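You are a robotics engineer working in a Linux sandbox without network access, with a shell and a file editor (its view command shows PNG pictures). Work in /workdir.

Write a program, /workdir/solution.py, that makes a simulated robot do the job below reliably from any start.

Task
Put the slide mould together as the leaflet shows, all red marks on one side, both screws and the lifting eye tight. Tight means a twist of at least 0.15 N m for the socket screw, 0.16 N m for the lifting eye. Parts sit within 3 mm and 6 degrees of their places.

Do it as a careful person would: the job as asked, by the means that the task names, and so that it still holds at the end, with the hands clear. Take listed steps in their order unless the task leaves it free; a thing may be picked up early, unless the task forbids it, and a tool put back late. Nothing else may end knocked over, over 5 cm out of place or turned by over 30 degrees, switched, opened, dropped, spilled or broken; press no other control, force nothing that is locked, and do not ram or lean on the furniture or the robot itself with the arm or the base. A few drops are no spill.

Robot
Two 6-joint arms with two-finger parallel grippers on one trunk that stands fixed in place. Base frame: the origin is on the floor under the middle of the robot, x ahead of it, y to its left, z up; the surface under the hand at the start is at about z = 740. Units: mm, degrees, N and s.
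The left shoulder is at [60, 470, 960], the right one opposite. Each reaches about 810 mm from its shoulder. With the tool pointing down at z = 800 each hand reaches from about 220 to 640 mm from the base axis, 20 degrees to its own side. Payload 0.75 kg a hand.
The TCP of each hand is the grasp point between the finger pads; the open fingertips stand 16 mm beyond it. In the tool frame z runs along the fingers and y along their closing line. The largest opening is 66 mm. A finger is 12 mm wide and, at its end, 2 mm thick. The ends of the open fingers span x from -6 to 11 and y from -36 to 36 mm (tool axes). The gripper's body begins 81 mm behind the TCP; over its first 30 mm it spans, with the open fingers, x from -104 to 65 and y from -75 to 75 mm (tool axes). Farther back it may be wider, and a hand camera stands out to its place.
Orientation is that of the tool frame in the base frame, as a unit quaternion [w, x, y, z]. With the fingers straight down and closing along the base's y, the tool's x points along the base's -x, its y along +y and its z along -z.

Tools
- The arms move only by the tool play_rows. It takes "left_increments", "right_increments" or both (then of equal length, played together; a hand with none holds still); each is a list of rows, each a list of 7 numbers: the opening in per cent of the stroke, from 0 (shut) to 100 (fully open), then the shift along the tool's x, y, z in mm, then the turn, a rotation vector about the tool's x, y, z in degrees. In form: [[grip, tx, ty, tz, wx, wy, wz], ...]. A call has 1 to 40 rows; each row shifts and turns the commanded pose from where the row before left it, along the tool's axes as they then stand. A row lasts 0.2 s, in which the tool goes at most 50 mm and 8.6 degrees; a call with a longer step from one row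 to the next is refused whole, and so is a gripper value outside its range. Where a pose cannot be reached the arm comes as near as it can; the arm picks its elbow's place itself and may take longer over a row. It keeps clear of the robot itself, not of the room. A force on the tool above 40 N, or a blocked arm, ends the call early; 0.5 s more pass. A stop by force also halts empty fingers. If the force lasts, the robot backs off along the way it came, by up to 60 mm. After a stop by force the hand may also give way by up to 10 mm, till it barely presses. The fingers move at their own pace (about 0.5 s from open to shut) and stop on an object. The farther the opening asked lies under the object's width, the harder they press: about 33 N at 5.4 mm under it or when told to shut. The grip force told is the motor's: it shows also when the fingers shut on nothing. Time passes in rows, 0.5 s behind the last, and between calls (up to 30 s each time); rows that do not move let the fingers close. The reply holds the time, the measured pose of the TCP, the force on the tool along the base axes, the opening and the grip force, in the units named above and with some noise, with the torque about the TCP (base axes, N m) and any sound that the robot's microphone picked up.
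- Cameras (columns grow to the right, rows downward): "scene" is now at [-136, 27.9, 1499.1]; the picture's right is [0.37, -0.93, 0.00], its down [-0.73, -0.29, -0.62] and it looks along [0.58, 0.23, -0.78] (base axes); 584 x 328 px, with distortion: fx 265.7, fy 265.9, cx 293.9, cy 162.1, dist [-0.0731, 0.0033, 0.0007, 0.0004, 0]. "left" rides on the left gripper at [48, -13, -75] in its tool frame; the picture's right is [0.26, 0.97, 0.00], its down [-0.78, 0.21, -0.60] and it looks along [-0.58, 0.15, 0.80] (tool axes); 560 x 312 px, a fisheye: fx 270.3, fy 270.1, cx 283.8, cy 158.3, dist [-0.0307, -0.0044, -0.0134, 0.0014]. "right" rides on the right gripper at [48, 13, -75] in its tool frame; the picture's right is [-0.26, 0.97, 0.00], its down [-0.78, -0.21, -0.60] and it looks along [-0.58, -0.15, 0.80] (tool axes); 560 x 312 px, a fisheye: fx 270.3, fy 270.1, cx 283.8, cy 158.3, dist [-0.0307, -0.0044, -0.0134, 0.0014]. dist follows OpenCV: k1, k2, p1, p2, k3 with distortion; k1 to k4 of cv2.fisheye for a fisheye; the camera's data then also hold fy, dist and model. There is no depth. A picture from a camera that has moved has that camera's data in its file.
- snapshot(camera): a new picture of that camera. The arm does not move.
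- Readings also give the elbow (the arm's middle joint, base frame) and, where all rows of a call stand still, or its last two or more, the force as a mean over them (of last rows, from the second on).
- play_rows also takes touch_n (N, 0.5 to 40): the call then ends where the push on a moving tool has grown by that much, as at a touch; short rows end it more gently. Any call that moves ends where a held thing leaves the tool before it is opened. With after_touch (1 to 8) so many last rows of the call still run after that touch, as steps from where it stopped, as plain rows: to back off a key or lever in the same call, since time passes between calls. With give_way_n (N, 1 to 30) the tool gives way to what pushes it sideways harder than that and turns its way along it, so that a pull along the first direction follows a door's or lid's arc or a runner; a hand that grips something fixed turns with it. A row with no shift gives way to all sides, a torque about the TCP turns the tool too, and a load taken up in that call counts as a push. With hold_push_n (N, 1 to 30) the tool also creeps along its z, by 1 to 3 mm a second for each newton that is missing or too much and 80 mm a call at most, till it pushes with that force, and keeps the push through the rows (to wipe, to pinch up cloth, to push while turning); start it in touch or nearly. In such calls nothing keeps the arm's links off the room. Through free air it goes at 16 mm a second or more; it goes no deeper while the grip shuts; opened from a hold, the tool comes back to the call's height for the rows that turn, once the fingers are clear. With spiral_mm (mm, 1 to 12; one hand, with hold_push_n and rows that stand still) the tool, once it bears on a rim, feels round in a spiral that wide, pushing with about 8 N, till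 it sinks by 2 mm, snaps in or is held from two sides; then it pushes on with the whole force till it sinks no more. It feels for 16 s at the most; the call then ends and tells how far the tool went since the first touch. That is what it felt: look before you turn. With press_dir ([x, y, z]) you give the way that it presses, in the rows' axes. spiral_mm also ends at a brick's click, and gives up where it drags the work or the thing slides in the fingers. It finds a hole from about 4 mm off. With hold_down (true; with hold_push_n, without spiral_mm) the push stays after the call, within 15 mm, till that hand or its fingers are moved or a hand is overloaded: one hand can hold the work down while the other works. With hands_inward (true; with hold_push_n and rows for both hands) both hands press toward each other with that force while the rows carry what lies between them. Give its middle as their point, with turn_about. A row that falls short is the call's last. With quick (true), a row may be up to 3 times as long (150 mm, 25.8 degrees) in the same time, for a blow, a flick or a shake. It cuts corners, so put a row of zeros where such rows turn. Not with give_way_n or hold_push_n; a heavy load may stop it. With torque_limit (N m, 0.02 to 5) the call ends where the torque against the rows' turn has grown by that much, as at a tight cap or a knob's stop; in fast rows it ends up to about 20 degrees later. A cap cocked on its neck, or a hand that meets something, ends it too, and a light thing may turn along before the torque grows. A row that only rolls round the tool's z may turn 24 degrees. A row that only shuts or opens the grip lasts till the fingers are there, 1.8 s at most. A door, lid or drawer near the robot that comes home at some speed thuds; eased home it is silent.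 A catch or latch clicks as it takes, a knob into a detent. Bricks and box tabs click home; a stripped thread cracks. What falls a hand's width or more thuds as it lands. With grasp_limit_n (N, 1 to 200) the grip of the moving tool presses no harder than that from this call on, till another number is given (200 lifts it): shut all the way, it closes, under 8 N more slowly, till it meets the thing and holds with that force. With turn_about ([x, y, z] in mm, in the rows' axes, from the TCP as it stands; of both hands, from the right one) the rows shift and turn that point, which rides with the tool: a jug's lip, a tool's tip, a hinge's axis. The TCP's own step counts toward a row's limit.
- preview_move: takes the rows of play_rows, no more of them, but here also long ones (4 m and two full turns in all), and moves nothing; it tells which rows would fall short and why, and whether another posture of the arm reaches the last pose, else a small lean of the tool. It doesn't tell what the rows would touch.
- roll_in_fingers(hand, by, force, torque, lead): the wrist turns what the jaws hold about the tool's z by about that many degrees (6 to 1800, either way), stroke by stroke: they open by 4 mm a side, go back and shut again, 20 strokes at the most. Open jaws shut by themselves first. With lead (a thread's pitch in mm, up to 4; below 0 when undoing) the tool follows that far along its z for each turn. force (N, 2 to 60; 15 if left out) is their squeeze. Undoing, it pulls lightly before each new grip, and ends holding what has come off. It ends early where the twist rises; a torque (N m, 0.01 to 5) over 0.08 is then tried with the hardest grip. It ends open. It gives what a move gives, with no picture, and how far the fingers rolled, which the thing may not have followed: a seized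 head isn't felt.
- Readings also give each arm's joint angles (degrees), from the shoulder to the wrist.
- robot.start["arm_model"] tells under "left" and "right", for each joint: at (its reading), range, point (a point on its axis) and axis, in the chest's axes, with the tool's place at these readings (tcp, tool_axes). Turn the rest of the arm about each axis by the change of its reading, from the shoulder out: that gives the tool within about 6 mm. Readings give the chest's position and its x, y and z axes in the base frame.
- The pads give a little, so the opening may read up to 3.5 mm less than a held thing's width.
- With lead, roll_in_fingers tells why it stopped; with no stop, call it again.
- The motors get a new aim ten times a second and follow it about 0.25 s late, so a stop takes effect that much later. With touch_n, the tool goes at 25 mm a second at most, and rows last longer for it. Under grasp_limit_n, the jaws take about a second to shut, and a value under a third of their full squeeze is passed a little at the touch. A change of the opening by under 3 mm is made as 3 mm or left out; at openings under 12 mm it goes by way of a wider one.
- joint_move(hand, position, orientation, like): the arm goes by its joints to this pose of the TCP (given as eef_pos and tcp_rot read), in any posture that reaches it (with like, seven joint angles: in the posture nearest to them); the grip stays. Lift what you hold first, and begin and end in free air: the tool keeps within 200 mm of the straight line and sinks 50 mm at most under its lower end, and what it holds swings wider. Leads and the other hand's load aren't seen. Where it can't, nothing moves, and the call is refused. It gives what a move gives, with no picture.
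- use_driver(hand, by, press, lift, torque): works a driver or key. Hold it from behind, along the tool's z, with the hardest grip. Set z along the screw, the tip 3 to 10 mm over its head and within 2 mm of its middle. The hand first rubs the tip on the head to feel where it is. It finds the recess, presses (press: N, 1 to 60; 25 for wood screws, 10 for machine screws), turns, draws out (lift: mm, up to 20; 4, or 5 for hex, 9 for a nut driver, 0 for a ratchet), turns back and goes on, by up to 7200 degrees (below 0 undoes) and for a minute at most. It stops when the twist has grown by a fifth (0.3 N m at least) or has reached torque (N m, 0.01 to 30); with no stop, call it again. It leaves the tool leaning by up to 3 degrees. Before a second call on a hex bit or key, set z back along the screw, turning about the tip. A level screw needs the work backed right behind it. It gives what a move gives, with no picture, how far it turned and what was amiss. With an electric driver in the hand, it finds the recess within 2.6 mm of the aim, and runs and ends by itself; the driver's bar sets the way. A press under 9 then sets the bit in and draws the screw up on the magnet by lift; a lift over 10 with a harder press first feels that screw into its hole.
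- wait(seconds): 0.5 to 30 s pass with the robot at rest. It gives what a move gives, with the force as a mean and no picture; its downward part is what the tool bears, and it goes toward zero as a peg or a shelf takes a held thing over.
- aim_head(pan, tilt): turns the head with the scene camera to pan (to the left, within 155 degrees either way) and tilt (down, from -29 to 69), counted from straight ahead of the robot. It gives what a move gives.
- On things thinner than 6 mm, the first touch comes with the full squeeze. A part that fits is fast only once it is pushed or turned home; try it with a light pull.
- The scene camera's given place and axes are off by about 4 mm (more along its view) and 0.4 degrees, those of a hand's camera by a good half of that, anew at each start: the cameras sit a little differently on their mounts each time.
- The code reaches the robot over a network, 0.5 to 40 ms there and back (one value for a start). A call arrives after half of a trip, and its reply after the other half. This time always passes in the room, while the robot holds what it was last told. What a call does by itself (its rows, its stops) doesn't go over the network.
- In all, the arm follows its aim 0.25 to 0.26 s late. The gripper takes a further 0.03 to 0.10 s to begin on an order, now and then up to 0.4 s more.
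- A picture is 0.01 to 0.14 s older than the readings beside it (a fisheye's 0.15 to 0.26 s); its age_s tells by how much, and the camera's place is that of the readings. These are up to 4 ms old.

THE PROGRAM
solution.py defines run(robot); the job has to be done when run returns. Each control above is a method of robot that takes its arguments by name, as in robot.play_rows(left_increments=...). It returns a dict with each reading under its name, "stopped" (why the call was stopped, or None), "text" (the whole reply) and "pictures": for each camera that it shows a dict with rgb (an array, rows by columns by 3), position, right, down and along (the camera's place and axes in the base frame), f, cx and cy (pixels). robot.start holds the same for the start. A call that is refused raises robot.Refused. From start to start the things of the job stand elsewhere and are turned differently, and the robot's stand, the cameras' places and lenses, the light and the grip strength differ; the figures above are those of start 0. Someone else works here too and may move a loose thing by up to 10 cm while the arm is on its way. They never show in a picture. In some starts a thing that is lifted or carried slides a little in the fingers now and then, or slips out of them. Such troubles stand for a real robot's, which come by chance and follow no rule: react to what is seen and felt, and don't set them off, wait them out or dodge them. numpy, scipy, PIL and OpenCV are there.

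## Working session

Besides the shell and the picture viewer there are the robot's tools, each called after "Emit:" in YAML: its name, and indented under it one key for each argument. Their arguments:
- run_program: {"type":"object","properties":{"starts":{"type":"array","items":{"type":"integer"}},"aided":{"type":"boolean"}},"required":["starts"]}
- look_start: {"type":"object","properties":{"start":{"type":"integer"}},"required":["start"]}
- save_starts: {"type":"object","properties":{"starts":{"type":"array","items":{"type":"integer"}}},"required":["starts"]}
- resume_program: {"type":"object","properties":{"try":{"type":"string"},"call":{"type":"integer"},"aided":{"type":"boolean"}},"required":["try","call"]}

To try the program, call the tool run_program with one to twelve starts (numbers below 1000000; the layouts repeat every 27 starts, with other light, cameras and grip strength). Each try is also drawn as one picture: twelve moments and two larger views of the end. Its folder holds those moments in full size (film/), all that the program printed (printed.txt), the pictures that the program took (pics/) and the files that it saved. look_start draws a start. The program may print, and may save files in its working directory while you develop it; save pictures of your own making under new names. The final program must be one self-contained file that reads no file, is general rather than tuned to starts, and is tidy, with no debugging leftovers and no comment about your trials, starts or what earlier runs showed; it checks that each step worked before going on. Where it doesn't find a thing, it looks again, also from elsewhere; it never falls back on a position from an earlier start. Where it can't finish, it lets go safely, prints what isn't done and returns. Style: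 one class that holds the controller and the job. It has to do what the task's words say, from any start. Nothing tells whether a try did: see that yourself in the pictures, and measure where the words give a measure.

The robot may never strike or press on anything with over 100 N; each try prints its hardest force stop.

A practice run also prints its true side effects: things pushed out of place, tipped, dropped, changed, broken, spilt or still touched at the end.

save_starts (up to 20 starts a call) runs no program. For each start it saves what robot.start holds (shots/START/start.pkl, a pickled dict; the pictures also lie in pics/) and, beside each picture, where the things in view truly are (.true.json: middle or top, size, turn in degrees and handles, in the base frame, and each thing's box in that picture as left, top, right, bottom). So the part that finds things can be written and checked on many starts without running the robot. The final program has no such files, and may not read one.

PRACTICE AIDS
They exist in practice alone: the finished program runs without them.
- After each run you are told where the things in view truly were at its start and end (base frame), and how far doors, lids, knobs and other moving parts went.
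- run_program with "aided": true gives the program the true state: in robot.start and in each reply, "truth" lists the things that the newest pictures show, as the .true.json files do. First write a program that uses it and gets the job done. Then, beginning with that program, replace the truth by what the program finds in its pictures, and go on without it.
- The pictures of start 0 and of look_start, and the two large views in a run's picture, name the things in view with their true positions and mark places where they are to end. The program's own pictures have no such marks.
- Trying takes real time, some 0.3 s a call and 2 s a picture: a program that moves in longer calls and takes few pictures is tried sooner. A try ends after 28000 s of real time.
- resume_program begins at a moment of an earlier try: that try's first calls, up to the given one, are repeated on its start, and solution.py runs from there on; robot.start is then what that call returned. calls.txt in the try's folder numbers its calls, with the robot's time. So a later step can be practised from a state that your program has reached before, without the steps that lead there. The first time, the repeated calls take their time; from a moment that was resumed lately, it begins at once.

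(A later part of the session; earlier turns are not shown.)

```bash
cd /workdir; cat src/b_shapes.py src/e_plan.py
```

```text
def finger_shape(opening):
    """Both fingers in the tool frame at a given opening; they show by their outline."""
    blade = [(8.17, 0, 15.6), (-1.85, 0, 15.85), (8.17, 1, 15.6), (-1.85, 1, 15.85),
             (19, 4.6, -42), (20, 25.5, -42), (-22.1, 5.5, -42), (-22.1, 20, -42)]
    knuckle = [(18.47 + 8.72 * np.cos(a), y, -50.1 + 9.27 * np.sin(a))
               for a in np.arange(24) * np.pi / 12 for y in (5, 25.3)]
    root = [(-22.1, 5.5, -42), (-22.1, 20, -42), (-33.7, 8.7, -75), (-33.7, 20, -75),
            (19, 25.5, -75), (19, 6, -75), (19, 25.5, -55), (19, 6, -55)]
    pieces = [(np.array(piece) + (0.5, opening / 2, 0.25)) * (1, side, 1)
              for side in (1, -1) for piece in (blade, knuckle, root)]

    def outline(eye):
        ahead = unit(-eye)
        across = unit(np.cross(ahead, Y))
        rows = []
        for index in (0, 1, 3, 4):
            piece = pieces[index]
            image = (piece - eye) / ((piece - eye) @ ahead)[:, None]
            hull = piece[ConvexHull(np.c_[image @ across, image @ np.cross(ahead, across)]).vertices]
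            for a, b in zip(hull, np.roll(hull, -1, 0)):
                count = max(1, int(np.linalg.norm(b - a) / 1.5))
                points = a + (b - a) * ((np.arange(count) + 0.5) / count)[:, None]
                keep = points[:, 0] > (17 if index in (1, 4) else -99)
                for other, solid in enumerate(shape.solids):
                    if other != index:
                        keep &= ~blocked(eye, eye + 4 * (points - eye), solid.planes, 0.7)
                rows.append(np.c_[points, np.tile(np.r_[unit(b - a), -1], (count, 1))][keep])
        return np.vstack(rows)

    shape = new_shape(outline)
    shape.solids = [solid_of(piece) for piece in pieces]
    return shape


def eye_shape(stem=10.8, collar=5.0, centre=33.0, major=13.8, minor=3.45, wide=9.0, thin=3.3):
    """The lifting eye: stem along z from 0 up, ring in the x-z plane."""
    angles = np.radians(np.arange(-55, 236, 10))
    spine = np.c_[major * np.cos(angles), 0 * angles, centre + major * np.sin(angles)]
    along = np.c_[-np.sin(angles), 0 * angles, np.cos(angles)]

    def outline(eye):
        side = minor * unit(np.cross(along, eye - spine))
        return np.vstack([np.c_[spine + sign * side, along, np.zeros(len(side))] for sign in (-1, 1)])

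    shape = new_shape(outline)
    add_rod(shape, 0, 0, thin, 0, stem, top=False, foot='under')
    add_rod(shape, 0, 0, wide, stem, stem + collar, foot='under')
    corners = 0.8 * minor * np.vstack([np.eye(3), -np.eye(3)])
    shape.solids += [solid_of(np.vstack([a + corners, b + corners])) for a, b in zip(spine[:-4:4], spine[4::4])]
    return shape


def sole(half, count=72):
    """A smooth closed outline, mirrored about x, through points from the toe to the heel."""
    half = np.array(half, float)
    points = np.vstack([half, (half * (1, -1))[-2::-1]])
    run = np.r_[0, np.cumsum(np.linalg.norm(np.diff(points, axis=0), axis=1))]
    return CubicSpline(run, points, bc_type='periodic')(np.arange(count) * run[-1] / count)


def plate_shape(height, pin_radius, screw_radius, solid=True):
    shape = new_shape()
    add_block(shape, box(-115, 115, -60, 60), 0, height, solid=solid)
    for x, y in PIN_HOLES:
        add_ring(shape, x, y, height, pin_radius, shade=1)
    for x, y in SCREW_HOLES:
        add_ring(shape, x, y, height, screw_radius, shade=1)
    add_line(shape, box(-80, -40.2, -57.8, -50.1), height, 'mark', 3)
    return shape


def make_shapes():
    """Every part has its origin in the middle of its underside, and +x toward the toe."""
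    shapes = {name: new_shape() for name in ('insert', 'core', 'rack', 'pin', 'screw', 'washer', 'size plug',
                                             'date plug', 'bush')}
    shapes['base'] = base = plate_shape(25, 5.9, 3.7)
    for x in (-20, 52):
        add_rod(base, x, 0, 2.9, 25, 31, top=False)

    shapes['cavity plate'] = cavity = plate_shape(26, 6.5, 4.2, solid=False)
    hollow = sole([(76, 0), (71.3, 15), (58, 25.9), (35, 30.6), (5, 27.9), (-25, 23.6), (-50, 23.5),
                   (-65, 20.5), (-74.2, 11), (-76, 0)])
    add_line(cavity, hollow, 26, 'mark', 99, 1)
    for outline in (box(-89, -76, -7.5, 7.5), box(76, 89, -7.5, 7.5)):
        add_line(cavity, outline, 26, 'mark', 2.5)
    x, y = np.abs(cavity.edges[:, :2].T)
    cavity.edges = cavity.edges[(x < 70) | (x > 77) | (y > 8.5)]
    for side in (-1, 1):
        add_solid(cavity, box(-115, 115, 30.6, 60) * (1, side), 0, 26)
        add_solid(cavity, np.array([(-115, 23.6), (-25, 23.6), (20, 30.6), (-115, 31)]) * (1, side), 0, 26)
        add_solid(cavity, box(76, 115, -31, 31) * (side, 1), 0, 19)
        add_solid(cavity, box(89, 115, -31, 31) * (side, 1), 0, 26)

    shapes['top plate'] = top = plate_shape(12, 6.5, 4.25)
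    add_ring(top, *BUSH_HOLE, 12, 6.25, shade=1)
    add_ring(top, *EYE_HOLE, 12, 3.8, shade=1)
    add_block(top, box(-17, 53, -28, 28), 12, 30)

    insert = shapes['insert']
    outline = sole([(75, 0), (70.1, 15), (58, 26.3), (35, 29.7), (5, 27.4), (-25, 22.7), (-50, 22.7),
                    (-65, 19.6), (-73.5, 11), (-75, 0)])
    add_line(insert, outline, 9, 'top', 99)
    add_line(insert, outline[::2], 0, 'foot', 99)
    for x, radius in ((-49, 9.2), (-20, 3.1), (18, 7.2), (52, 3.1)):
        add_ring(insert, x, 0, 9, radius, shade=1)
    add_solid(insert, outline[::3][outline[::3, 0] > -26], 0, 9)
    add_solid(insert, outline[::3][outline[::3, 0] < -15], 0, 9)

    core = shapes['core']
    outline = sole([(69.5, 0), (65, 13), (56, 20.2), (35, 23.5), (5, 21.3), (-25, 17.2), (-50, 16.6),
                    (-61, 14.6), (-67.5, 8), (-69, 0)])
    add_line(core, outline, 9, 'top', 99)
    add_line(core, outline[::2], 0, 'foot', 99)
    core.edges = core.edges[np.abs(core.edges[:, 1]) > 7]
    first = len(core.edges)
    add_block(core, box(-88, 88, -6.4, 6.4), 2.5, 9, 2.5)
    core.edges = core.edges[(np.arange(len(core.edges)) < first) | (np.abs(core.edges[:, 0]) > 70)]
    dome = circle(0, 0, 1, 30) * (27, 20)
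    add_line(core, dome + (19, 0), 9, 'foot', 99)
    add_solid(core, outline[::3][outline[::3, 0] > -26], 0, 9)
    add_solid(core, outline[::3][outline[::3, 0] < -15], 0, 9)
    core.solids.append(solid_of(np.vstack([lifted(dome[::3] * np.sqrt(1 - u * u) + (19, 0), 9 + 18 * u)
                                            for u in (0, 0.4, 0.7, 0.97)])))

    rack = shapes['rack']
    add_block(rack, box(-105, 105, -80, 80), 0, 22, 6)
    add_ring(rack, 25, 0, 22, 6.25, shade=1)
    add_ring(rack, 75, 0, 22, 4.15, shade=1)
    for x in (-75, -25):
        add_block(rack, box(x - 3.5, x + 3.5, -72, -32), 22, 30, 4)

    add_rod(shapes['pin'], 0, 0, 5.95, 0, 56, top=False, foot=None)
    add_rod(shapes['pin'], 0, 0, 5.95, 56, 63, 3.5, foot=None)
    add_rod(shapes['screw'], 0, 0, 3.95, 0, 45, top=False)
    add_rod(shapes['screw'], 0, 0, 6.4, 45, 53)
    add_rod(shapes['washer'], 0, 0, 8, 0, 1.6, foot=None)
    shapes['washer'].rods.clear()
    add_ring(shapes['washer'], 0, 0, 1.6, 4.3)
    add_rod(shapes['size plug'], 0, 0, 8.95, 0, 10)
    add_rod(shapes['date plug'], 0, 0, 6.95, 0, 10)
    add_rod(shapes['bush'], 0, 0, 5.95, 0, 11, top=False)
    add_rod(shapes['bush'], 0, 0, 11.95, 11, 25.5)
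    shapes['eye'] = eye_shape()
    return shapes


TABLE = 740.0
PIN_HOLES = [(-100, -43), (-100, 43), (100, -43), (100, 43)]
SCREW_HOLES = [(0, -46), (0, 46)]
BUSH_HOLE, EYE_HOLE = (-45, 0), (85, 0)
SHAPES = make_shapes()


# ---------------------------------------------------------------- parts and how to hold them

PAD = 3.5
TIPS = np.array([(-1.4, 0, 16), (8.7, 0, 16)])
HOVER = 72.0
HOP_COST = 10.0


def finger_points(opening):
    """Points on the outside of both fingers, in the tool frame."""
    blade = [(x, opening / 2 + y, 16 - up) for up in (0, 3, 7, 13, 22, 36, 58)
             for x in np.linspace(-1.4 - 0.35 * up, 8.7 + 0.19 * up, 3 + up // 12) for y in (0, 1 + 0.42 * up)]
    knuckle = [(x, opening / 2 + 25, z) for x, z in ((28, -50), (0, -60), (-33, -70))]
    return np.vstack([np.array(blade + knuckle) * (1, side, 1) for side in (1, -1)])


def body_points():
    """Points on the gripper's body, camera and wrist, in the tool frame."""
    face = grid(np.linspace(-104, 65, 9), np.linspace(-75, 75, 8), -81).reshape(-1, 3)
    rim = face[(np.abs(face[:, 1]) == 75) | (face[:, 0] == -104) | (face[:, 0] == 65)][::2]
    camera = [(x, y, z) for x, z in ((45, -70), (70, -105), (75, -130)) for y in (-35, 0, 35)]
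    return np.vstack([face, rim - 30 * Z, camera] + [lifted(circle(0, 0, 50, 8), z) for z in (-160, -220)])


def new_grasp(point, azimuth, lean, width, floor=None, play=14, cost=0.0, depth=4.0, pad=PAD):
    """A pose of the tool in a part's frame: the pads meet at point, or with their tips at the height floor.

    The tool leans about its closing line. play is how much wider than the part the jaws open."""
    axes = turn(Z * azimuth) @ turn(-Y * lean) @ DOWN
    pose = frame(np.array(point, float) - axes @ (pad, 0, 16 - depth), axes)
    if floor is not None:
        pose = raised(pose, floor - carry(pose, TIPS)[:, 2].min())
    opening = min(STROKE, width + play)
    return Record(pose=pose, width=width, opening=opening, cost=cost, floor=floor, droop=np.eye(4),
                  short=max(0, -(floor or 0)), middle=np.array([pad, 0, 16 - depth]),
                  fingers=np.vstack([finger_points(opening), finger_points(width)[::3]]),
                  snug=finger_points(width + 4))


def upright_grasps(point, width, floor, scale, most, azimuths=(0,), cost=0.0, leans=None, **options):
    """Grasps from above with leans up to most; the risk of a lean grows with its square over scale."""
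    return [new_grasp((*point, 0), azimuth, lean, width, floor, cost=cost + (lean / scale) ** 2, **options)
            for azimuth in azimuths for lean in leans or range(-most, most + 1, 6)]


def lying_grasps(height, width, azimuths=(0,), leans=(-130, -110, -90, -70, -50, 50, 70, 90, 110, 130), cost=30.0,
                 **options):
    """Grasps across a part that lies on its side."""
    return [new_grasp((0, 0, height), azimuth, lean, width, cost=cost, **options)
            for azimuth in azimuths for lean in leans]


def wall_grasps(side):
    """Grasps on a long wall of the cavity plate, set askew as the plate's weight will wedge it between the fingers."""
    wall = frame((3.5, 43.7 * side, 13))
    askew = shifted(wall, 1.5 * side * Y) @ frame(axes=turn(Z * 6 * side) @ turn(-X * 7 * side)) @ inverse(wall)
    grasps = upright_grasps(wall[:2, 3], 34.5, 1, 5, 18, (0, 180), play=14)
    for grasp in grasps:
        pose = askew @ grasp.pose
        grasp.pose = raised(pose, 0.6 - carry(pose, grasp.fingers)[:, 2].min())
        grasp.droop = wall @ frame(axes=turn(X * 2 * side)) @ inverse(wall)
        grasp.cost += 2 * (pose[0, 0] < 0)
    return grasps


def on_side(height, angle, middle):
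    """The pose on the table of a part that lies on its side."""
    return frame((0, 0, height), turn(X * angle)) @ frame((0, 0, -middle))


def make_kinds():
    """Each kind of part: its colour, mass, grasps and the ways in which it can rest on the table."""
    kinds = {}

    def add(name, colour, grasps=(), rests=(np.eye(4),), round_=False, mass=0.0):
        shape = SHAPES[name]
        points = np.vstack([solid.points for solid in shape.solids])
        kinds[name] = Record(name=name, shape=shape, colour=colour, grasps=grasps, rests=rests, round=round_,
                             mass=mass, marks=[marks_of(shape, colour, rest) for rest in rests],
                             inner=marks_of(shape, colour, np.eye(4))[0][2], points=points,
                             middle=(points.min(0) + points.max(0)) / 2, large=np.ptp(points[:, 0]) > 100,
                             crown=Z * points[:, 2].max(), sure=0.5, plain=0.3)

    both, upright = (0, 180), np.eye(4)
    add('base', 'grey')
    add('rack', 'any')
    add('insert', 'light', upright_grasps((-5, 0), 52, 2, 9, 30, both)
        + upright_grasps((-65.4, 0), 19.2, 1.5, 14, 30, (90, 270), 12, play=10), mass=0.15)
    add('core', 'yellow', upright_grasps((0, 0), 42, 3, 8, 24, both, play=17), mass=0.68)
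    add('top plate', 'light', upright_grasps((3, 0), 56, 13.5, 8, 24, both), mass=1.08)
    add('cavity plate', 'light', wall_grasps(1) + wall_grasps(-1), mass=1.39)
    add('pin', 'any', upright_grasps((0, 0), 12, 40, 9, 42) + lying_grasps(36, 12, depth=2),
        (upright, on_side(6, 90, 30)), True)
    add('screw', 'dark', upright_grasps((0, 0), 13, 45.5, 8, 30) + lying_grasps(49, 13, depth=2),
        (upright, on_side(5.4, 86.8, 25)), True)
    add('washer', 'grey', upright_grasps((0, 0), 16, -2.5, 8, 30) + upright_grasps((0, 0), 16, 0, 4, 24, cost=2),
        round_=True)
    for name, colour, width in (('size plug', 'yellow', 18), ('date plug', 'red', 14)):
        add(name, colour, upright_grasps((0, 0), width, 5.5, 7, 24, cost=1) + upright_grasps((0, 0), width, 2, 9, 30)
            + lying_grasps(7, width, depth=2), (upright, on_side(width / 2, 90, 5)), True)
    add('bush', 'dark', upright_grasps((0, 0), 24, 14, 10, 60) + lying_grasps(19, 24),
        (upright, on_side(12, 90, 15), on_side(12.75, 180, 12.75)), True)
    fallen = on_side(8, 101, 26)
    add('eye', 'grey', upright_grasps((0, 0), 7.6, 37, 12, 30, both, play=22)
        + lying_grasps(33, 36, (270,), range(51, 152, 10), 0, depth=5)
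        + lying_grasps(33, 36, (90,), range(-151, -50, 10), 0, depth=5), (fallen,))
    for angle in range(-15, 200, 15):
        tube = carry(fallen, (13.2 * np.cos(np.radians(angle)), 0, 33 + 13.2 * np.sin(np.radians(angle))))
        for grasp in upright_grasps(tube[:2], 9.4, max(0.5, tube[2] - 5), 14, 0, (90 - angle, 270 - angle), 3,
                                    (-24, -12, 0, 12, 24, 34, 41, 45, 49), play=11):
            grasp.pose = inverse(fallen) @ grasp.pose
            kinds['eye'].grasps.append(grasp)

    for name, height in (('base', 25), ('cavity plate', 26), ('top plate', 12)):
        kinds[name].marks[0].append(('red', 0.3, lifted(np.linspace((-76, -54), (-44, -54), 8), height)))
    kinds['base'].marks[0].append(('light', -0.3, kinds['base'].marks[0][0][2][:20]))
    kinds['cavity plate'].marks[0].append(('grey', -0.4, lifted(np.linspace((-50, 0), (50, 0), 10), 20)))
    kinds['cavity plate'].crown = np.array([0, 44, 26])
    kinds['core'].crown[0] = 19
    kinds['core'].plain = 0.15
    kinds['eye'].sure = 0.4
    ring, hole, rim = (carry(fallen, np.insert(circle(0, 33, radius, 16), 1, 0, 1)) for radius in (14, 5, 24))
    stem = carry(fallen, [(0, 0, 2), (0, 0, 5), (0, 0, 8), (-7, 0, 13), (7, 0, 13)])
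    beside = np.vstack([rim[:11], rim[14:], carry(fallen, [(-11, 0, 2), (11, 0, 2), (0, 0, -6)])])
    kinds['eye'].marks = [[('grey', 0.65, ring), ('grey', 0.35, stem), ('grey', -0.2, hole), ('grey', -0.4, beside),
                           ('grey', -0.6, lifted(circle(0, 0, 37), 4))]]
    kinds['rack'].marks = [[('dark', 0.2, np.array([(25, 0, 22), (75, 0, 22)]))]]
< truncated lines 281-287 >
...ws have little room. thread: how far it is screwed in from there."""
    return Record(place=frame((x, y, z)), entry=entry, short=short, spins=spins, tight=tight, thread=thread)


KINDS = make_kinds()
BODY_POINTS = body_points()
RACKED = ([('pin', (x, 50, 4)) for x in (-75, -25, 25, 75)] + [('screw', (x, 0, 4)) for x in (-75, -25)]
          + [('washer', (x, -52, 30)) for x in (-75, -25)] + [('size plug', (25, -50, 22)), ('date plug', (75, -50, 22))])
STEPS = ([('insert', new_seat(0, 0, 25, 8)), ('size plug', new_seat(-49, 0, 25, 9, 4, True)),
          ('date plug', new_seat(18, 0, 25, 9, 4, True))]
         + [('pin', new_seat(x, y, 5, 20, 0, True)) for x, y in PIN_HOLES]
         + [('cavity plate', new_seat(0, 0, 25, 43, 6)), ('core', new_seat(0, 0, 42, 6.5, tight=True)),
            ('top plate', new_seat(0, 0, 51, 17)), ('eye', new_seat(*EYE_HOLE, 62, 1, 0, True, thread=10)),
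            ('bush', new_seat(*BUSH_HOLE, 52, 11, 0, True))]
         + [('washer', new_seat(x, y, 63, 0, 0, True)) for x, y in SCREW_HOLES]
         + [('screw', new_seat(x, y, 24, 40.6, 0, True, thread=4.4)) for x, y in SCREW_HOLES])
EYE_STAND = new_seat(*BUSH_HOLE, 52, 11, 0, True)

# ---------------------------------------------------------------- room

CELL = 2.0
MAP_X, MAP_Y = np.arange(0, 900, CELL), np.arange(-700, 850, CELL)
TRUNK_FRONT, TRUNK_TOP = 152.0, 862.0
SWEEP = [np.array([x, y, TABLE]) for y in (-250, -50, 150, 350, 520) for x in (310, 530)]


def disc(diameter):
    cells = 2 * int(round(diameter / CELL / 2)) + 1
    return cv2.getStructuringElement(cv2.MORPH_ELLIPSE, (cells, cells))


def cells_of(points):
    return (np.clip(np.round((points[..., 0] - MAP_X[0]) / CELL), 0, len(MAP_X) - 1).astype(int),
            np.clip(np.round((points[..., 1] - MAP_Y[0]) / CELL), 0, len(MAP_Y) - 1).astype(int))


def table_map(view, known):
    """What the scene picture shows besides the table and known bodies: wide areas, and all of it."""
    strange = sample(view, view.colours['any'] * uncovered(view, known), grid(MAP_X, MAP_Y, TABLE + 4)) > 0.5
    strange = strange.astype(np.uint8)
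    wide = cv2.morphologyEx(cv2.morphologyEx(strange, cv2.MORPH_CLOSE, disc(8)), cv2.MORPH_OPEN, disc(56))
    return wide > 0, strange > 0


def back_wall(wide):
    """Heights over the table of the leaflets, which lean back from where the bare table ends."""
    behind = wide & (np.cumsum(~wide & (MAP_X > TRUNK_FRONT)[:, None], 0) * CELL > 200)
    behind = cv2.morphologyEx(np.maximum.accumulate(behind, 0).astype(np.uint8), cv2.MORPH_OPEN, np.ones((1, 61)))
    return np.minimum(270, np.cumsum(behind, 0) * CELL * 1.5 + 10 * behind)


def new_room(bodies, wall, clutter):
    """Height maps of all that stands about, grown a little (near), more (wide) and much (far).

    free tells how far each place is from anything, known or not."""
    tops = (TABLE + wall).astype(np.float32)
    tops[MAP_X < TRUNK_FRONT] = TRUNK_TOP
    for body in bodies:
        for solid in body.shape.solids:
            points = carry(body.pose, solid.points)
            layer = np.zeros_like(tops)
            cv2.fillConvexPoly(layer, cv2.convexHull(np.c_[cells_of(points)[::-1]].astype(np.int32)), points[:, 2].max())
            np.maximum(tops, layer, out=tops)
    taken = (tops > TABLE + 0.5) | (cv2.dilate(clutter.astype(np.uint8), np.ones((31, 31))) > 0)
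    return Record(near=cv2.dilate(tops, disc(4)), wide=cv2.dilate(tops, disc(12)), far=cv2.dilate(tops, np.ones((21, 21))),
                  free=cv2.distanceTransform((~taken).astype(np.uint8), cv2.DIST_L2, 3) * CELL)


def spread_over(poses, points):
    """Points of a frame at each of many poses."""
    return points @ np.swapaxes(poses[..., :3, :3], -1, -2) + poses[..., None, :3, 3]


def headroom(tops, poses, points):
    """For each pose, how high the lowest of the points is over a height map."""
    there = spread_over(poses, points)
    return (there[..., 2] - tops[cells_of(there)]).min(-1)


def posture_costs(arm, tools):
    """How awkward each pose of the tool is for an arm; infinite where it is out of reach."""
    joints, spare = solve(arm, tools)
    cost = (4 * ramp(spare, 30, 6) + 3 * ramp(joints[..., 4], 35, 15) + 3 * ramp(np.abs(joints[..., 3]), 70, 160)
            + np.abs(joints[..., 5]) / 180 + 3 * ramp(np.abs(joints[..., 5]), 145, 165))
    good = (spare > 5) & (joints[..., 4] > 15) & (joints[..., 4] < 119) & (np.abs(joints[..., [3, 5]]) < 165).all(-1)
    return np.where(good, cost, np.inf)


def tool_costs(arm, room, tools, fingers, rise, tight=False):
    """The risk of having the tool at each of many poses, from which it must be able to rise."""
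    costs = np.where(tools[:, 2, 2] < -0.4, posture_costs(arm, tools), np.inf)
    reached = np.flatnonzero(np.isfinite(costs))
    tools = tools[reached]
    sunk = -headroom(room.near, tools, fingers) - (6 if tight else 0)
    gap = headroom(room.wide, tools, BODY_POINTS)
    bad = (spread_over(tools, fingers)[..., 2].min(-1) < TABLE - 0.6) | (sunk > 4.5) | (gap < -3)
    bad |= solve(arm, frame(rise * Z) @ tools)[1] < 3
    extra = (4 * np.clip(sunk - 0.6, 0, None) + 2 * (headroom(room.wide, tools, fingers) < -0.6)
             + 3 * np.clip(5 - gap, 0, None) + 2 * (headroom(room.far, tools, BODY_POINTS) < 10))
    costs[reached] += np.where(bad, np.inf, extra)
    return costs


def grasp_costs(arm, room, poses, grasp, seat, putting):
    """The risk of taking or putting a part with a grasp at each of many poses, on the table or in a seat."""
    if putting and seat and seat.thread and (grasp.floor is None or grasp.floor < 30):
        return np.full(len(poses), np.inf)
    tools = poses @ (inverse(grasp.droop) @ grasp.pose if putting else grasp.pose)
    tools[:, 2, 3] += max(seat.short if seat else 0, grasp.short) if putting else 0
    tight = bool(seat and seat.tight)
    return tool_costs(arm, room, tools, grasp.snug if tight else grasp.fingers, max(45, seat.entry + 25 if seat else 0), tight)


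def spins_of(pose, step=15):
    return np.array([pose @ flat(0, 0, 0, angle) for angle in range(0, 360, step)])


def new_station(poses, seat=None, cost=0.0):
    """A place for a part, with all the poses that are as good as each other there."""
    return Record(poses=np.array(poses), seat=seat, cost=cost)


def table_stations(kind, arms, room, rests):
    """Free places on the table, within the reach of both arms, where a part can be put down on its way."""
    places = grid(np.arange(240, 520, 20), np.arange(-200, 240, 20), TABLE).reshape(-1, 3)
    farthest = np.max([np.linalg.norm(places[:, :2] - arm.root[:2, 3], axis=1) for arm in arms], 0)
    free = room.free[cells_of(places)]
    rank = farthest - 1.5 * np.minimum(free, 100 if kind.large else 50)
    chosen = []
    for index in np.argsort(rank):
        if free[index] > 14 and all(np.linalg.norm(places[index] - other) > 35 for other in chosen):
            chosen.append(places[index])
    stations = []
    for rest in rests:
        spinning = kind.round and abs(rest[2, 2]) > 0.9
        for place in chosen[:14]:
            for yaw in [0] if spinning else range(0, 360, 20):
                pose = flat(*place, yaw) @ rest
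                gap = room.free[cells_of(carry(pose, kind.points))].min()
                if gap > 6:
                    poses = spins_of(pose, 15 if spinning else 90) if kind.round else [pose]
                    stations.append(new_station(poses, cost=4 * ramp(gap, 35, 6)))
    return stations


def best_route(kind, arms, room, stations, barred):
    """The first hop on the least risky way of a part from the first station to the last, or None.

    barred holds (arm's name, grasp's number) for what may not be used at the first station."""
    options = [(arm, number, grasp) for arm in arms for number, grasp in enumerate(kind.grasps)]
    costs = np.full((len(stations), len(options)), np.inf)
    choice = np.zeros(costs.shape, int)
    groups = {}
    for index, station in enumerate(stations):
        groups.setdefault((index > 0, id(station.seat), len(station.poses)), []).append(index)
    for members in groups.values():
        poses = np.concatenate([stations[index].poses for index in members])
        for column, (arm, _, grasp) in enumerate(options):
            table = grasp_costs(arm, room, poses, grasp, stations[members[0]].seat, members[0] > 0)
            table = table.reshape(len(members), -1)
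            costs[members, column], choice[members, column] = table.min(1), table.argmin(1)
    costs[0, [(arm.name, number) in barred for arm, number, _ in options]] = np.inf
    fee = np.array([HOP_COST + grasp.cost for _, _, grasp in options])
    leaving = costs.copy()
    leaving[1:, [grasp.short > 0 for _, _, grasp in options]] = np.inf
    remaining = np.full(len(stations), np.inf)
    for _ in range(5):
        remaining[0], remaining[-1] = np.inf, 0
        arrivals = costs + (remaining + [station.cost for station in stations])[:, None]
        totals = leaving + fee + arrivals.min(0)
        remaining = totals.min(1)
    column = totals[0].argmin()
    if not np.isfinite(totals[0, column]):
        return None
    arm, number, grasp = options[column]
    end = arrivals[:, column].argmin()
    return Record(arm=arm, number=number, grasp=grasp, cost=totals[0, column], seat=stations[end].seat,
                  start=stations[0].poses[choice[0, column]], end=stations[end].poses[choice[end, column]])




# ---------------------------------------------------------------- ways through the air


def bulk(arm):
    """Points, in the tool frame, on the hand and on what it holds."""
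    held = [carry(arm.hold, arm.part.kind.points[::1 + len(arm.part.kind.points) // 200])] if arm.part else []
    return np.vstack([finger_points(arm.opening_read if arm.part else arm.opening)[::2], BODY_POINTS] + held)


def raised_all(poses, height):
    return frame(height * Z) @ poses


def way_to(arm, room, start, end):
    """Joint angles for a way from one pose of the tool to another: up, across and down again."""
    points = bulk(arm)
    far = np.linalg.norm((start - end)[:2, 3]) > 130
    heavy = bool(arm.load and arm.load.mass > 0.5)
    best = None
    for level in (80, 110, 140, 180, 230) if far else (0, 40, 80, 110, 140, 180):
        ends = [within_reach(arm, raised(pose, max(0, TABLE + level - carry(pose, points)[:, 2].min())), 8)
                if carry(pose, points)[:, 2].min() < TABLE + level - 3 else pose for pose in (start, end)]
        joints, spare = solve(arm, np.array(ends))
        if spare.min() < 0:
            continue
        change = joints[1] - joints[0]
        count = int(np.abs(change * (1, 1, 1, 0.7, 0.7, 0.6)).max() / (2.2 if heavy else 3.6)) + 2
        share = (0.5 - 0.5 * np.cos(np.linspace(0, np.pi, count + 1)))[1:, None]
        for lead in (0, 1, -1):
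            across = joints[0] + change * (share + lead * share * (1 - share) * (1, -1, -1, 0, -1, 0))
            gaps = headroom(room.wide, np.array(ends + [pose_at(arm, angles) for angles in across]), points)
            gap = min(gaps[2:].min() - min(14, gaps[:2].min() - 4), 0)
            if best is None or gap > best[0]:
                best = gap, ends, across
        if best[0] == 0:
            break
    if best is None:
        raise RuntimeError(f'the {arm.name} arm cannot reach there')
    _, ends, across = best
    up = [joint_path(arm, straight(arm, start, ends[0], 18))] if ends[0] is not start else []
    down = [joint_path(arm, straight(arm, ends[1], end, 18))] if ends[1] is not end else []
    return np.vstack(up + [across] + down)


def longest_run(costs, most):
    """First and last index of the cheapest stretch of finite costs, at most so long; longer is much better."""
    best = (np.inf, 0, 0)
    for first in range(len(costs)):
        for last in range(first + 3, min(len(costs), first + most + 1)):
            stretch = costs[first:last + 1]
            best = min(best, (stretch.max() / 2 + stretch.mean() + 90 / (last - first), first, last))
    return best


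def strokes_at(arm, room, foot, eye):
    """Poses of the tool, ten degrees apart and clockwise, for a stroke on a screw or the eye that starts at foot.

    They are at the height for its last turns; fall is how much higher they are for its first.
    On a screw the closing line stays level. The eye's round bar lets the tool roll about a leaning axis."""
    radial = heading(foot - arm.root[:3, 3])
    opening, best = (48 if eye else 19), None
    for lean in range(0, 37, 6) if eye else range(-36, 37, 6):
        if eye:
            leaning = turn(Z * radial) @ turn(-Y * lean) @ DOWN
            turns = [leaning @ turn(Z * roll) for roll in range(-180, 181, 10)]
            poses = np.array([frame(foot + 37 * Z - axes @ (2.5, 0, 6), axes) for axes in turns])
        else:
            hold = new_grasp((0, 0, 0), 0, lean, 13, 43.3).pose
            poses = np.array([flat(*foot, radial - angle) @ hold for angle in range(-180, 181, 10)])
        cost, first, last = longest_run(tool_costs(arm, room, poses, finger_points(opening), 20), 19 if eye else 15)
        if eye and last - first < 19:
            continue
        if np.isfinite(cost) and (best is None or cost + (lean / 9) ** 2 < best.cost):
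            best = Record(arm=arm, cost=cost + (lean / 9) ** 2, poses=poses[first:last + 1], opening=opening, lean=lean,
                          width=7.6 if eye else 13, fall=10 if eye else 2.5)
    return best


def first_stroke(arm, room, start, foot):
    """Joint angles that turn a firmly held part clockwise about its own upright axis, as far as there is room."""
    poses = np.array([flat(*foot, -angle) @ frame(-foot) @ start for angle in range(0, 181, 10)])
    joints, spare = solve(arm, poses)
    good = (spare > 4) & (headroom(room.near, poses, BODY_POINTS) > 2) & (np.abs(joints[:, 5] - joints[0, 5]) < 200)
    return joints[:max(1, np.argmin(np.r_[good, False]))]


def way_back(arm, start, poses):
    """Joint angles that take the open fingers back along a stroke, to its first pose."""
    joints = joint_path(arm, poses)
    here = joint_path(arm, [start])[0]
    nearest = np.abs(joints[:, 5] - here[5]).argmin()
    count = int(np.abs(joints[nearest] - here).max() / 8) + 1
    middle = carry(poses[nearest], (PAD, 0, 12))
    lead_in = [pose_at(arm, here + (joints[nearest] - here) * (index + 1) / count) for index in range(count)]
    lead_in = [shifted(pose, middle - carry(pose, (PAD, 0, 12))) for pose in lead_in[:-1]]
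    return np.vstack(([joint_path(arm, lead_in)] if lead_in else []) + [joints[nearest::-1]])


def sweep_of(arm, start, end):
    """By how many degrees the tool has turned clockwise, seen from above, between two sets of joint angles."""
    headings = [heading(pose_at(arm, start + (end - start) * share)[:3, 1]) for share in np.linspace(0, 1, 6)]
    return -sum((b - a + 180) % 360 - 180 for a, b in zip(headings, headings[1:]))
```

```bash
cd /workdir
grep -v "^[0-9]*   first\|mount" runs/030_start5/out.txt | awk '$1>=76 && $1<=165' | cut -c1-220; ls runs/030_start5/dbg | awk -F_ '$1>120 && $1<165' | tr '\n' ' '
```

```text
76   at grasp [-1.18  1.84 -1.41]
77   shut 51.00 of 52
81   hold insert 0.75 [111] [-1.47  0.23 -0.23 -0.33 -0.7   0.19] tilt 0.6 dT [ 0.2 -2.6] yaw 0 tilt 0 foot 44(44)
84   hold insert 0.80 [111] [-0.16 -0.02  0.25 -0.7  -0.02  0.02] tilt 0.8 dT [ 1.3 -3.6] yaw 0 tilt 0 foot 49(49)
84   track base 0.91 [80] [-0.3  -0.5   0.45 -0.08 -0.02 -0.25] dT [ 2.2 -3.5] yaw 0 tilt 0 foot 0(0)
85   over seat [-0.93  2.55 12.26  0.64  0.1   0.19]
86   lowered to 0.00 [ 3.46 -2.7   7.79] [-3.2  3.1 13. ]
87   ! the left tool went since the first touch: [-3.0, 3.1, -7.1] | stopped in row 10 (left hand): it sank and bears again, or is held from two sides
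88   sought [0.69 0.27 0.4 ]
94   under base 0.89 [140] [0.3  0.37 0.34 0.03 0.11 0.13] dT [ 2.1 -3.9] yaw 0 tilt 0 foot 0(0)
94   seated insert 0.80 [113] [ 0.26  0.31 -0.04  0.27 -0.2   0.33] dT [ 2.2 -3.8] yaw 0 tilt 0 foot 25(24)
94   lies [-0.08 -0.05 -0.38  0.24 -0.3   0.19] 0.86
94 DONE insert -0.38 dT [ 2.2 -3.9] yaw 0 tilt 0 foot 25(25) [0. 0.]
94 ROUTE t=181 size plug right grasp 15 cost 24.9 lean 6->6 [ 482. -155.  762.] -> [360.  20. 740.] table
99   track rack 0.87 400 [-0.   -0.15 -0.11 -0.03  0.02  0.07] T?
99   sight size plug 0.89 [45] [0.02 0.02 0.   0.   0.   0.  ] dT [ 0.2 -4.4] yaw 0 tilt 0 foot 22(22)
102   track rack 0.82 345 [-0.11 -0.32  0.09 -0.03  0.1  -0.04] dT [ 0.5 -4.5] yaw 0 tilt 0 foot 0(0)
102   sight size plug 0.83 [45] [0.01 0.12 0.   0.   0.   0.  ] dT [ 0.  -4.2] yaw 0 tilt 0 foot 22(22)
103   at grasp [0.46 0.78 0.94]
104   shut 16.70 of 18
108   hold size plug 0.78 [27] [-1.09  0.14  0.87 -0.   -0.94  0.  ] tilt 0.7 dT [ 0.7 -3.9] yaw 0 tilt 0 foot 65(64)
111   set down [-0.55  0.21 -0.39]
114 ROUTE t=215 size plug left grasp 4 cost 11.1 lean 0->0 [359.  20. 740.] -> [508. 254. 765.] seat
118   track size plug 0.94 [43] [-0.31 -0.38  0.    0.    0.    0.  ] dT [ 1.7 -3.2] yaw 0 tilt 0 foot 0(0)
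121   track size plug 0.92 [45] [0.18 0.02 0.   0.   0.   0.  ] dT [ 1.8 -3. ] yaw 0 tilt 0 foot 0(0)
122   at grasp [-0.35  0.18 -0.65]
123   shut 16.70 of 18
127   hold size plug 0.91 [29] [-0.07  0.26  0.25  0.02 -1.47 -0.  ] tilt 1.3 dT [ 1.9 -4.4] yaw 0 tilt 0 foot 46(46)
130   hold size plug 0.91 [29] [ 0.18 -0.07 -0.08  0.02 -0.02  0.  ] tilt 0.1 dT [ 2.7 -4.4] yaw 0 tilt 1 foot 52(52)
130   track base 0.83 [99, 98] [ 0.11 -0.5   0.6   0.04 -0.13  0.08] dT [ 1.8 -3.6] yaw 0 tilt 0 foot 0(0)
131   over seat [-0.   -0.14 11.23 -0.26 -0.07  0.06]
132   lowered to 4 [ 0.64 -0.05  6.11] [0.1 1.2 6.3]
133   ! the left tool went since the first touch: [1.4, -0.1, 0.0]
134   sought [ 1.76 -0.44  6.39]
140   under base 0.83 [133, 113] [ 0.07  0.52  0.22 -0.03 -0.04  0.07] dT [ 2.1 -4.1] yaw 0 tilt 0 foot 0(0)
140   seated size plug 0.67 [32] [ 0.6  -0.04  3.07 -0.03  0.04  0.07] dT [ 1.8 -4.3] yaw 0 tilt 0 foot 25(28)
140   lies [0.16 0.14 2.88 0.   0.   0.  ] 0.00
143   under base 0.77 [161, 81] [ 0.26  0.47 -0.28 -0.02  0.05 -0.07] dT [ 1.9 -4.2] yaw 0 tilt 0 foot 0(0)
143   seated size plug 0.62 [28] [ 0.21 -0.5  -0.15  0.06  0.01 -0.07] dT [ 1.2 -4.5] yaw 0 tilt 0 foot 25(24)
143   lies [-0.24 -0.09  0.09  0.    0.    0.  ] 0.02
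143 TROUBLE the size plug is not in its place
149   under base 0.84 [179, 136] [-0.02  0.33  0.27 -0.11 -0.06 -0.05] dT [ 2.  -3.9] yaw 0 tilt 0 foot 0(0)
149   seated size plug 0.84 [30] [ 0.45  0.09  2.31 -0.03  0.12 -0.05] dT [ 1.7 -4.1] yaw 0 tilt 0 foot 25(27)
149   lies [0.02 0.15 2.09 0.   0.   0.  ] 0.87
152   under base 0.85 [179, 124] [-0.06 -0.03  0.25 -0.07 -0.04  0.05] dT [ 2.  -3.8] yaw 0 tilt 0 foot 0(0)
152   seated size plug 0.82 [30] [ 0.18  0.09 -0.23 -0.02  0.08  0.05] dT [ 1.9 -4.1] yaw 0 tilt 0 foot 25(26)
152   lies [ 0.2   0.   -0.45  0.    0.    0.  ] 0.88
155   pressed [1.55 0.27 0.19] [-3.7  3.2 23.2]
160   under base 0.82 [147, 94] [-0.29  0.16  0.17 -0.06 -0.07 -0.03] dT [ 2.4 -3.7] yaw 0 tilt 0 foot 0(0)
160   seated size plug 0.81 [30] [ 0.49  0.53  0.09 -0.05  0.07 -0.03] dT [ 1.5 -3.9] yaw 0 tilt 0 foot 25(26)
160   lies [ 0.2   0.28 -0.03  0.    0.    0.  ] 0.00
163   under base 0.79 [179, 90] [ 0.27  0.21 -0.36  0.04 -0.01 -0.12] dT [ 2.  -4.1] yaw 0 tilt 0 foot 0(0)
163   seated size plug 0.66 [29] [ 0.5  -0.14 -0.33 -0.02 -0.04 -0.12] dT [ 1.2 -4.5] yaw 0 tilt 0 foot 25(26)
163   lies [0.28 0.2  0.04 0.   0.   0.  ] 0.01
163 TROUBLE the size plug is not in its place
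0121_track_sizeplug.jpg 0127_hold_sizeplug.jpg 0130_hold_sizeplug.jpg 0130_track_base.jpg 0140_seated_sizeplug.jpg 0140_under_base.jpg 0143_seated_sizeplug.jpg 0143_under_base.jpg 0149_seated_sizeplug.jpg 0149_under_base.jpg 0152_seated_sizeplug.jpg 0152_under_base.jpg 0160_seated_sizeplug.jpg 0160_under_base.jpg 0163_seated_sizeplug.jpg 0163_under_base.jpg 
```

```bash
cd /workdir; cat src/c_vision.py
```

```text
# ---------------------------------------------------------------- pictures

def slopes_of(image):
    return [cv2.Sobel(image, cv2.CV_32F, 1 - axis, axis, scale=0.125) for axis in (0, 1)]


def new_view(data):
    """A picture with its camera. screens are things, in the camera's frame, that hide what lies behind them."""
    rgb = np.asarray(data['rgb']).astype(np.float32) + 8
    axes = Rotation.from_matrix(np.array([data['right'], data['down'], data['along']], float).T).as_matrix()
    logs = np.log(cv2.GaussianBlur(rgb, (0, 0), 0.6))
    warmth, redness, level = logs[..., 0] - logs[..., 2], logs[..., 0] - logs[..., 1], logs.mean(2)
    wood = (warmth > 0.35) & (warmth < 0.85) & (redness < 0.4)
    usual = [np.median(layer[wood]) if wood.mean() > 0.02 else other
             for layer, other in ((warmth, 0.6), (redness, 0.22), (level, np.median(level)))]
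    grey, red = ramp(warmth, usual[0] - 0.2, usual[0] - 0.4), ramp(redness, usual[1] + 0.1, usual[1] + 0.22)
    light = ramp(level, usual[2] - 0.3, usual[2] - 0.05)
    yellow = ramp(warmth, usual[0] + 0.2, usual[0] + 0.36) * (1 - red) * light
    dark = np.maximum(grey * (1 - light), ramp(level, usual[2] - 0.22, usual[2] - 0.42) * (1 - red))
    return Record(data=data, pose=frame(data['position'], axes), fisheye=data['model'] == 'fisheye', screens=[],
                  size=level.shape, maps=None,
                  slopes=slopes_of(cv2.GaussianBlur(np.sqrt(rgb) * 12, (0, 0), 0.7)),
                  tint_slopes=slopes_of(np.dstack([warmth * 120] * 3)),
                  colours={'grey': grey, 'light': grey * light, 'dark': dark, 'red': red,
                           'yellow': yellow, 'white': grey * ramp(level, usual[2] + 0.1, usual[2] + 0.25),
                           'any': np.max([grey, dark, red, yellow], 0)})


def new_body(shape, pose):
    return Record(shape=shape, pose=pose)


def project(view, points):
    """Pixels of points in the camera's frame."""
    data, k = view.data, view.data['dist']
    x, y, z = points[..., 0], points[..., 1], points[..., 2]
    if view.fisheye:
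        radius = np.hypot(x, y) + 1e-9
        angle = np.arctan2(radius, z)
        t = np.minimum(angle, 1.2) ** 2
        scale = angle * (1 + t * (k[0] + t * (k[1] + t * (k[2] + t * k[3])))) / radius
        u, v = x * scale, y * scale
    else:
        x, y = x / np.maximum(z, 1), y / np.maximum(z, 1)
        t = np.minimum(x * x + y * y, 3)
        scale = 1 + t * (k[0] + t * (k[1] + t * k[4]))
        u = x * scale + 2 * k[2] * x * y + k[3] * (t + 2 * x * x)
        v = y * scale + 2 * k[3] * x * y + k[2] * (t + 2 * y * y)
    return np.stack([u * data['f'] + data['cx'], v * data['fy'] + data['cy']], -1)


def in_picture(view, pixels, border=3):
    u, v = pixels[..., 0], pixels[..., 1]
    good = (u > border) & (u < view.size[1] - 1 - border) & (v > border) & (v < view.size[0] - 1 - border)
    if view.fisheye:
        good &= np.hypot(u - view.data['cx'], v - view.data['cy']) < 0.95 * view.data['f']
    return good


def screens_in(view):
    return [new_body(screen.shape, view.pose @ screen.pose) for screen in view.screens]


def uncovered(view, bodies):
    """A picture that is 1 where none of the bodies or screens shows, and 0 elsewhere."""
    mask = np.zeros(view.size, np.uint8)
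    for body in list(bodies) + screens_in(view):
        local = inverse(view.pose) @ body.pose
        for solid in body.shape.solids:
            points = carry(local, solid.points)
            if (points[:, 2] > 0).any():
                pixels = project(view, points[points[:, 2] > 0]).round().astype(np.int32)
                cv2.fillConvexPoly(mask, cv2.convexHull(pixels), 1)
    return (1 - cv2.dilate(mask, np.ones((5, 5)))).astype(np.float32)


def sample(view, image, points):
    """An image's values at a grid of points in the base frame; 0 outside the picture."""
    pixels = project(view, carry(inverse(view.pose), points)).astype(np.float32)
    return cv2.remap(image, pixels[..., 0], pixels[..., 1], cv2.INTER_LINEAR) * in_picture(view, pixels, 1)


def grid(xs, ys, z):
    return np.stack([*np.meshgrid(xs, ys, indexing='ij'), np.full((len(xs), len(ys)), float(z))], -1)


def spot(view, marks, area, yaws, pitch, known, count=4, allowed=lambda places: True):
    """The upright frames on the table, within area (x0, x1, y0, y1), where a pattern of colours fits best.

    marks are groups of a colour, a weight and points; known bodies count for nothing. allowed tells which places
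    come into question. Gives pairs of a score and a frame."""
    pad = int(max(np.hypot(*points[:, :2].T).max() for _, _, points in marks) / pitch) + 1
    xs, ys = (low + pitch * np.arange(-pad, int((high - low) / pitch) + 1 + pad) for low, high in (area[:2], area[2:]))
    rows, columns = len(xs) - 2 * pad, len(ys) - 2 * pad
    clear, layers, found = uncovered(view, known), {}, []
    possible = allowed(grid(xs[pad:-pad], ys[pad:-pad], TABLE))
    for yaw in yaws:
        score = np.zeros((rows, columns), np.float32)
        for colour, weight, points in marks:
            cells = np.round(carry(flat(0, 0, 0, yaw), points) / (pitch, pitch, 4)).astype(int) + (pad, pad, 0)
            total = np.zeros_like(score)
            for i, j, level in cells:
                if (colour, level) not in layers:
                    layers[colour, level] = sample(view, view.colours[colour] * clear, grid(xs, ys, TABLE + 4 * level))
                total += layers[colour, level][i:i + rows, j:j + columns]
            score += total * (weight / len(cells))
        peaks = np.flatnonzero((score >= cv2.dilate(score, np.ones((7, 7)))) & possible)
        for index in peaks[np.argsort(-score.flat[peaks])[:count]]:
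            found.append((float(score.flat[index]), xs[pad + index // columns], ys[pad + index % columns], yaw))
    best = []
    for score, x, y, yaw in sorted(found, reverse=True):
        pose = flat(x, y, TABLE, yaw)
        if len(best) < count and all(np.linalg.norm(pose[:3, 3] - other[:3, 3]) > 12
                                     or angle_between(pose[:3, 0], other[:3, 0]) > 35 for _, other in best):
            best.append((score, pose))
    return best


def visible(view, body, bodies):
    """The edges of a body that the picture shows."""
    edges = facing(body.shape, carry(inverse(body.pose), view.pose[:3, 3]))
    edges = edges[in_picture(view, project(view, carry(inverse(view.pose) @ body.pose, edges[:, :3])))]
    points = carry(body.pose, edges[:, :3])
    good = np.ones(len(edges), bool)
    for others, margin in ((bodies, 0), (screens_in(view), 0.9)):
        for other in others:
            back = inverse(other.pose)
            eye, there = carry(back, view.pose[:3, 3]), carry(back, points)
            there = there + 0.8 * unit(eye - there)
            for solid in other.shape.solids:
                good &= ~blocked(eye, there, solid.planes, -0.35 if other is body else margin)
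    return edges[good]


def trace(view, pose, edges):
    """Camera-frame points, pixels and unit normals in the picture of a body's edges."""
    local = inverse(view.pose) @ pose
    points = carry(local, edges[:, :3])
    pixels = project(view, points)
    along = unit(project(view, points + 0.1 * edges[:, 3:6] @ local[:3, :3].T) - pixels)
    return points, pixels, np.c_[-along[:, 1], along[:, 0]]


def match(slopes, pixels, normals, shades, width):
    """Offset along each normal, and strength (0 to 1), of the best edge within about width pixels."""
    reach = int(np.ceil(2 * width + 1.5))
    steps = np.arange(-reach, reach + 0.1, 0.5)
    line = (pixels[:, None] + steps[:, None] * normals[:, None]).astype(np.float32)
    gx, gy = (cv2.remap(s, line[..., 0], line[..., 1], cv2.INTER_CUBIC) for s in slopes)
    nx, ny = normals[:, 0, None, None], normals[:, 1, None, None]
    across, along = gx * nx + gy * ny, gy * nx - gx * ny
    power = np.sqrt((across ** 2).mean(2))
    strength = np.clip(power - 0.8 * np.sqrt((along ** 2).mean(2)) - 0.8, 0, None)
    strength = strength / (strength + 2.5) * (across.sum(2) * shades[:, None] >= 0)
    left, middle, right = power[:, :-2], power[:, 1:-1], power[:, 2:]
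    peak = (middle > left) & (middle >= right)
    offsets = steps[1:-1] + 0.25 * (right - left) / np.maximum(2 * middle - left - right, 1e-6) * peak
    strength = strength[:, 1:-1] * peak
    best = (strength * np.exp(-0.5 * (offsets / width) ** 2)).argmax(1)
    rows = np.arange(len(best))
    return offsets[rows, best], strength[rows, best]


def fit(view, bodies, origin, spread, doubt, others=(), tinted=False):
    """Moves bodies, as one, till their edges agree with the picture; they may be off by about doubt (mm).

    spread (mm, degrees) bounds the move along the axes of origin, a frame that goes with them. Gives where
    origin then is, the share of edges found (in all, and for each body) and how firmly they hold it there."""
    spread = np.array(spread, float)
    free = spread > 0
    distance = np.mean([np.linalg.norm(body.pose[:3, 3] - view.pose[:3, 3]) for body in bodies])
    first = np.clip(doubt * view.data['f'] / distance, 1.2, 16)
    widths = np.r_[np.geomspace(first, 0.8, int(4 + 2.5 * np.log(first))), 0.8]
    places = [inverse(origin) @ body.pose for body in bodies]
    total = np.zeros(6)
    for index, width in enumerate(widths):
        now = [new_body(body.shape, origin @ place) for body, place in zip(bodies, places)]
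        if index % 4 == 0:
            edges = [visible(view, body, now + list(others)) for body in now]
        firmness, pull, scores = np.zeros((6, 6)), np.zeros(6), []
        for body, place, rows in zip(now, places, edges):
            if not len(rows):
                scores.append(0.0)
                continue
            points, pixels, normals = trace(view, body.pose, rows)
            offsets, strength = match(view.tint_slopes if tinted else view.slopes, pixels, normals, rows[:, 6], width)
            near = max(0.8, 0.45 * view.data['f'] / distance)
            scores.append(float(np.mean(np.minimum(1, 2 * strength) * np.exp(-0.5 * (offsets / near) ** 2))))
            weights = strength / (1 + (offsets / (0.7 * width)) ** 2) ** 2 / (0.8 * width + 0.2) ** 2
            gain = np.stack([((project(view, points + 0.05 * axis) - pixels) * normals).sum(1) / 0.05
                             for axis in np.eye(3)], 1) @ view.pose[:3, :3].T @ origin[:3, :3]
            slope = np.c_[gain, np.radians(np.cross(carry(place, rows[:, :3]), gain))] * free
            firmness += slope.T @ (slope * weights[:, None])
            pull += slope.T @ (weights * offsets)
        prior = np.diag(1 / np.where(free, spread, 1) ** 2)
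        step = np.linalg.solve(firmness + prior, pull - prior @ total) * free
        total += step
        origin = moved(origin, step)
    seen = [len(rows) for rows in edges]
    return Record(pose=origin, score=np.dot(scores, seen) / max(10, sum(seen)), scores=scores, seen=seen,
                  firmness=firmness)


def marks_of(shape, colour, rest):
    """Points within a resting shape, which should show its colour, and beside it, which should show the table."""
    def within(cloud):
        local = carry(inverse(rest), cloud)
        return np.any([(local @ s.planes[:, :3].T + s.planes[:, 3]).max(1) < 0 for s in shape.solids], 0)

    points = carry(rest, np.vstack([solid.points for solid in shape.solids]))
    size = np.ptp(points, axis=0)
    cloud = np.random.default_rng(0).uniform(points.min(0) - (10, 10, 0), points.max(0) + (10, 10, 0), (9000, 3))
    inside = within(cloud)
    depth = cKDTree(cloud[~inside]).query(cloud)[0]
    sure = depth > min(5, 0.55 * depth.max())
    if size[0] > 100:
        sure &= ~within(cloud + 4 * Z)
    gap = cKDTree(cloud[inside, :2]).query(cloud[:, :2])[0]
    count = int(np.clip(np.linalg.norm(size) / 2, 30, 90))
    return [(colour, 1.0, cloud[sure][:count]), ('any', -1.0, cloud[(gap > 6) & (gap < 14)][:count])]
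```

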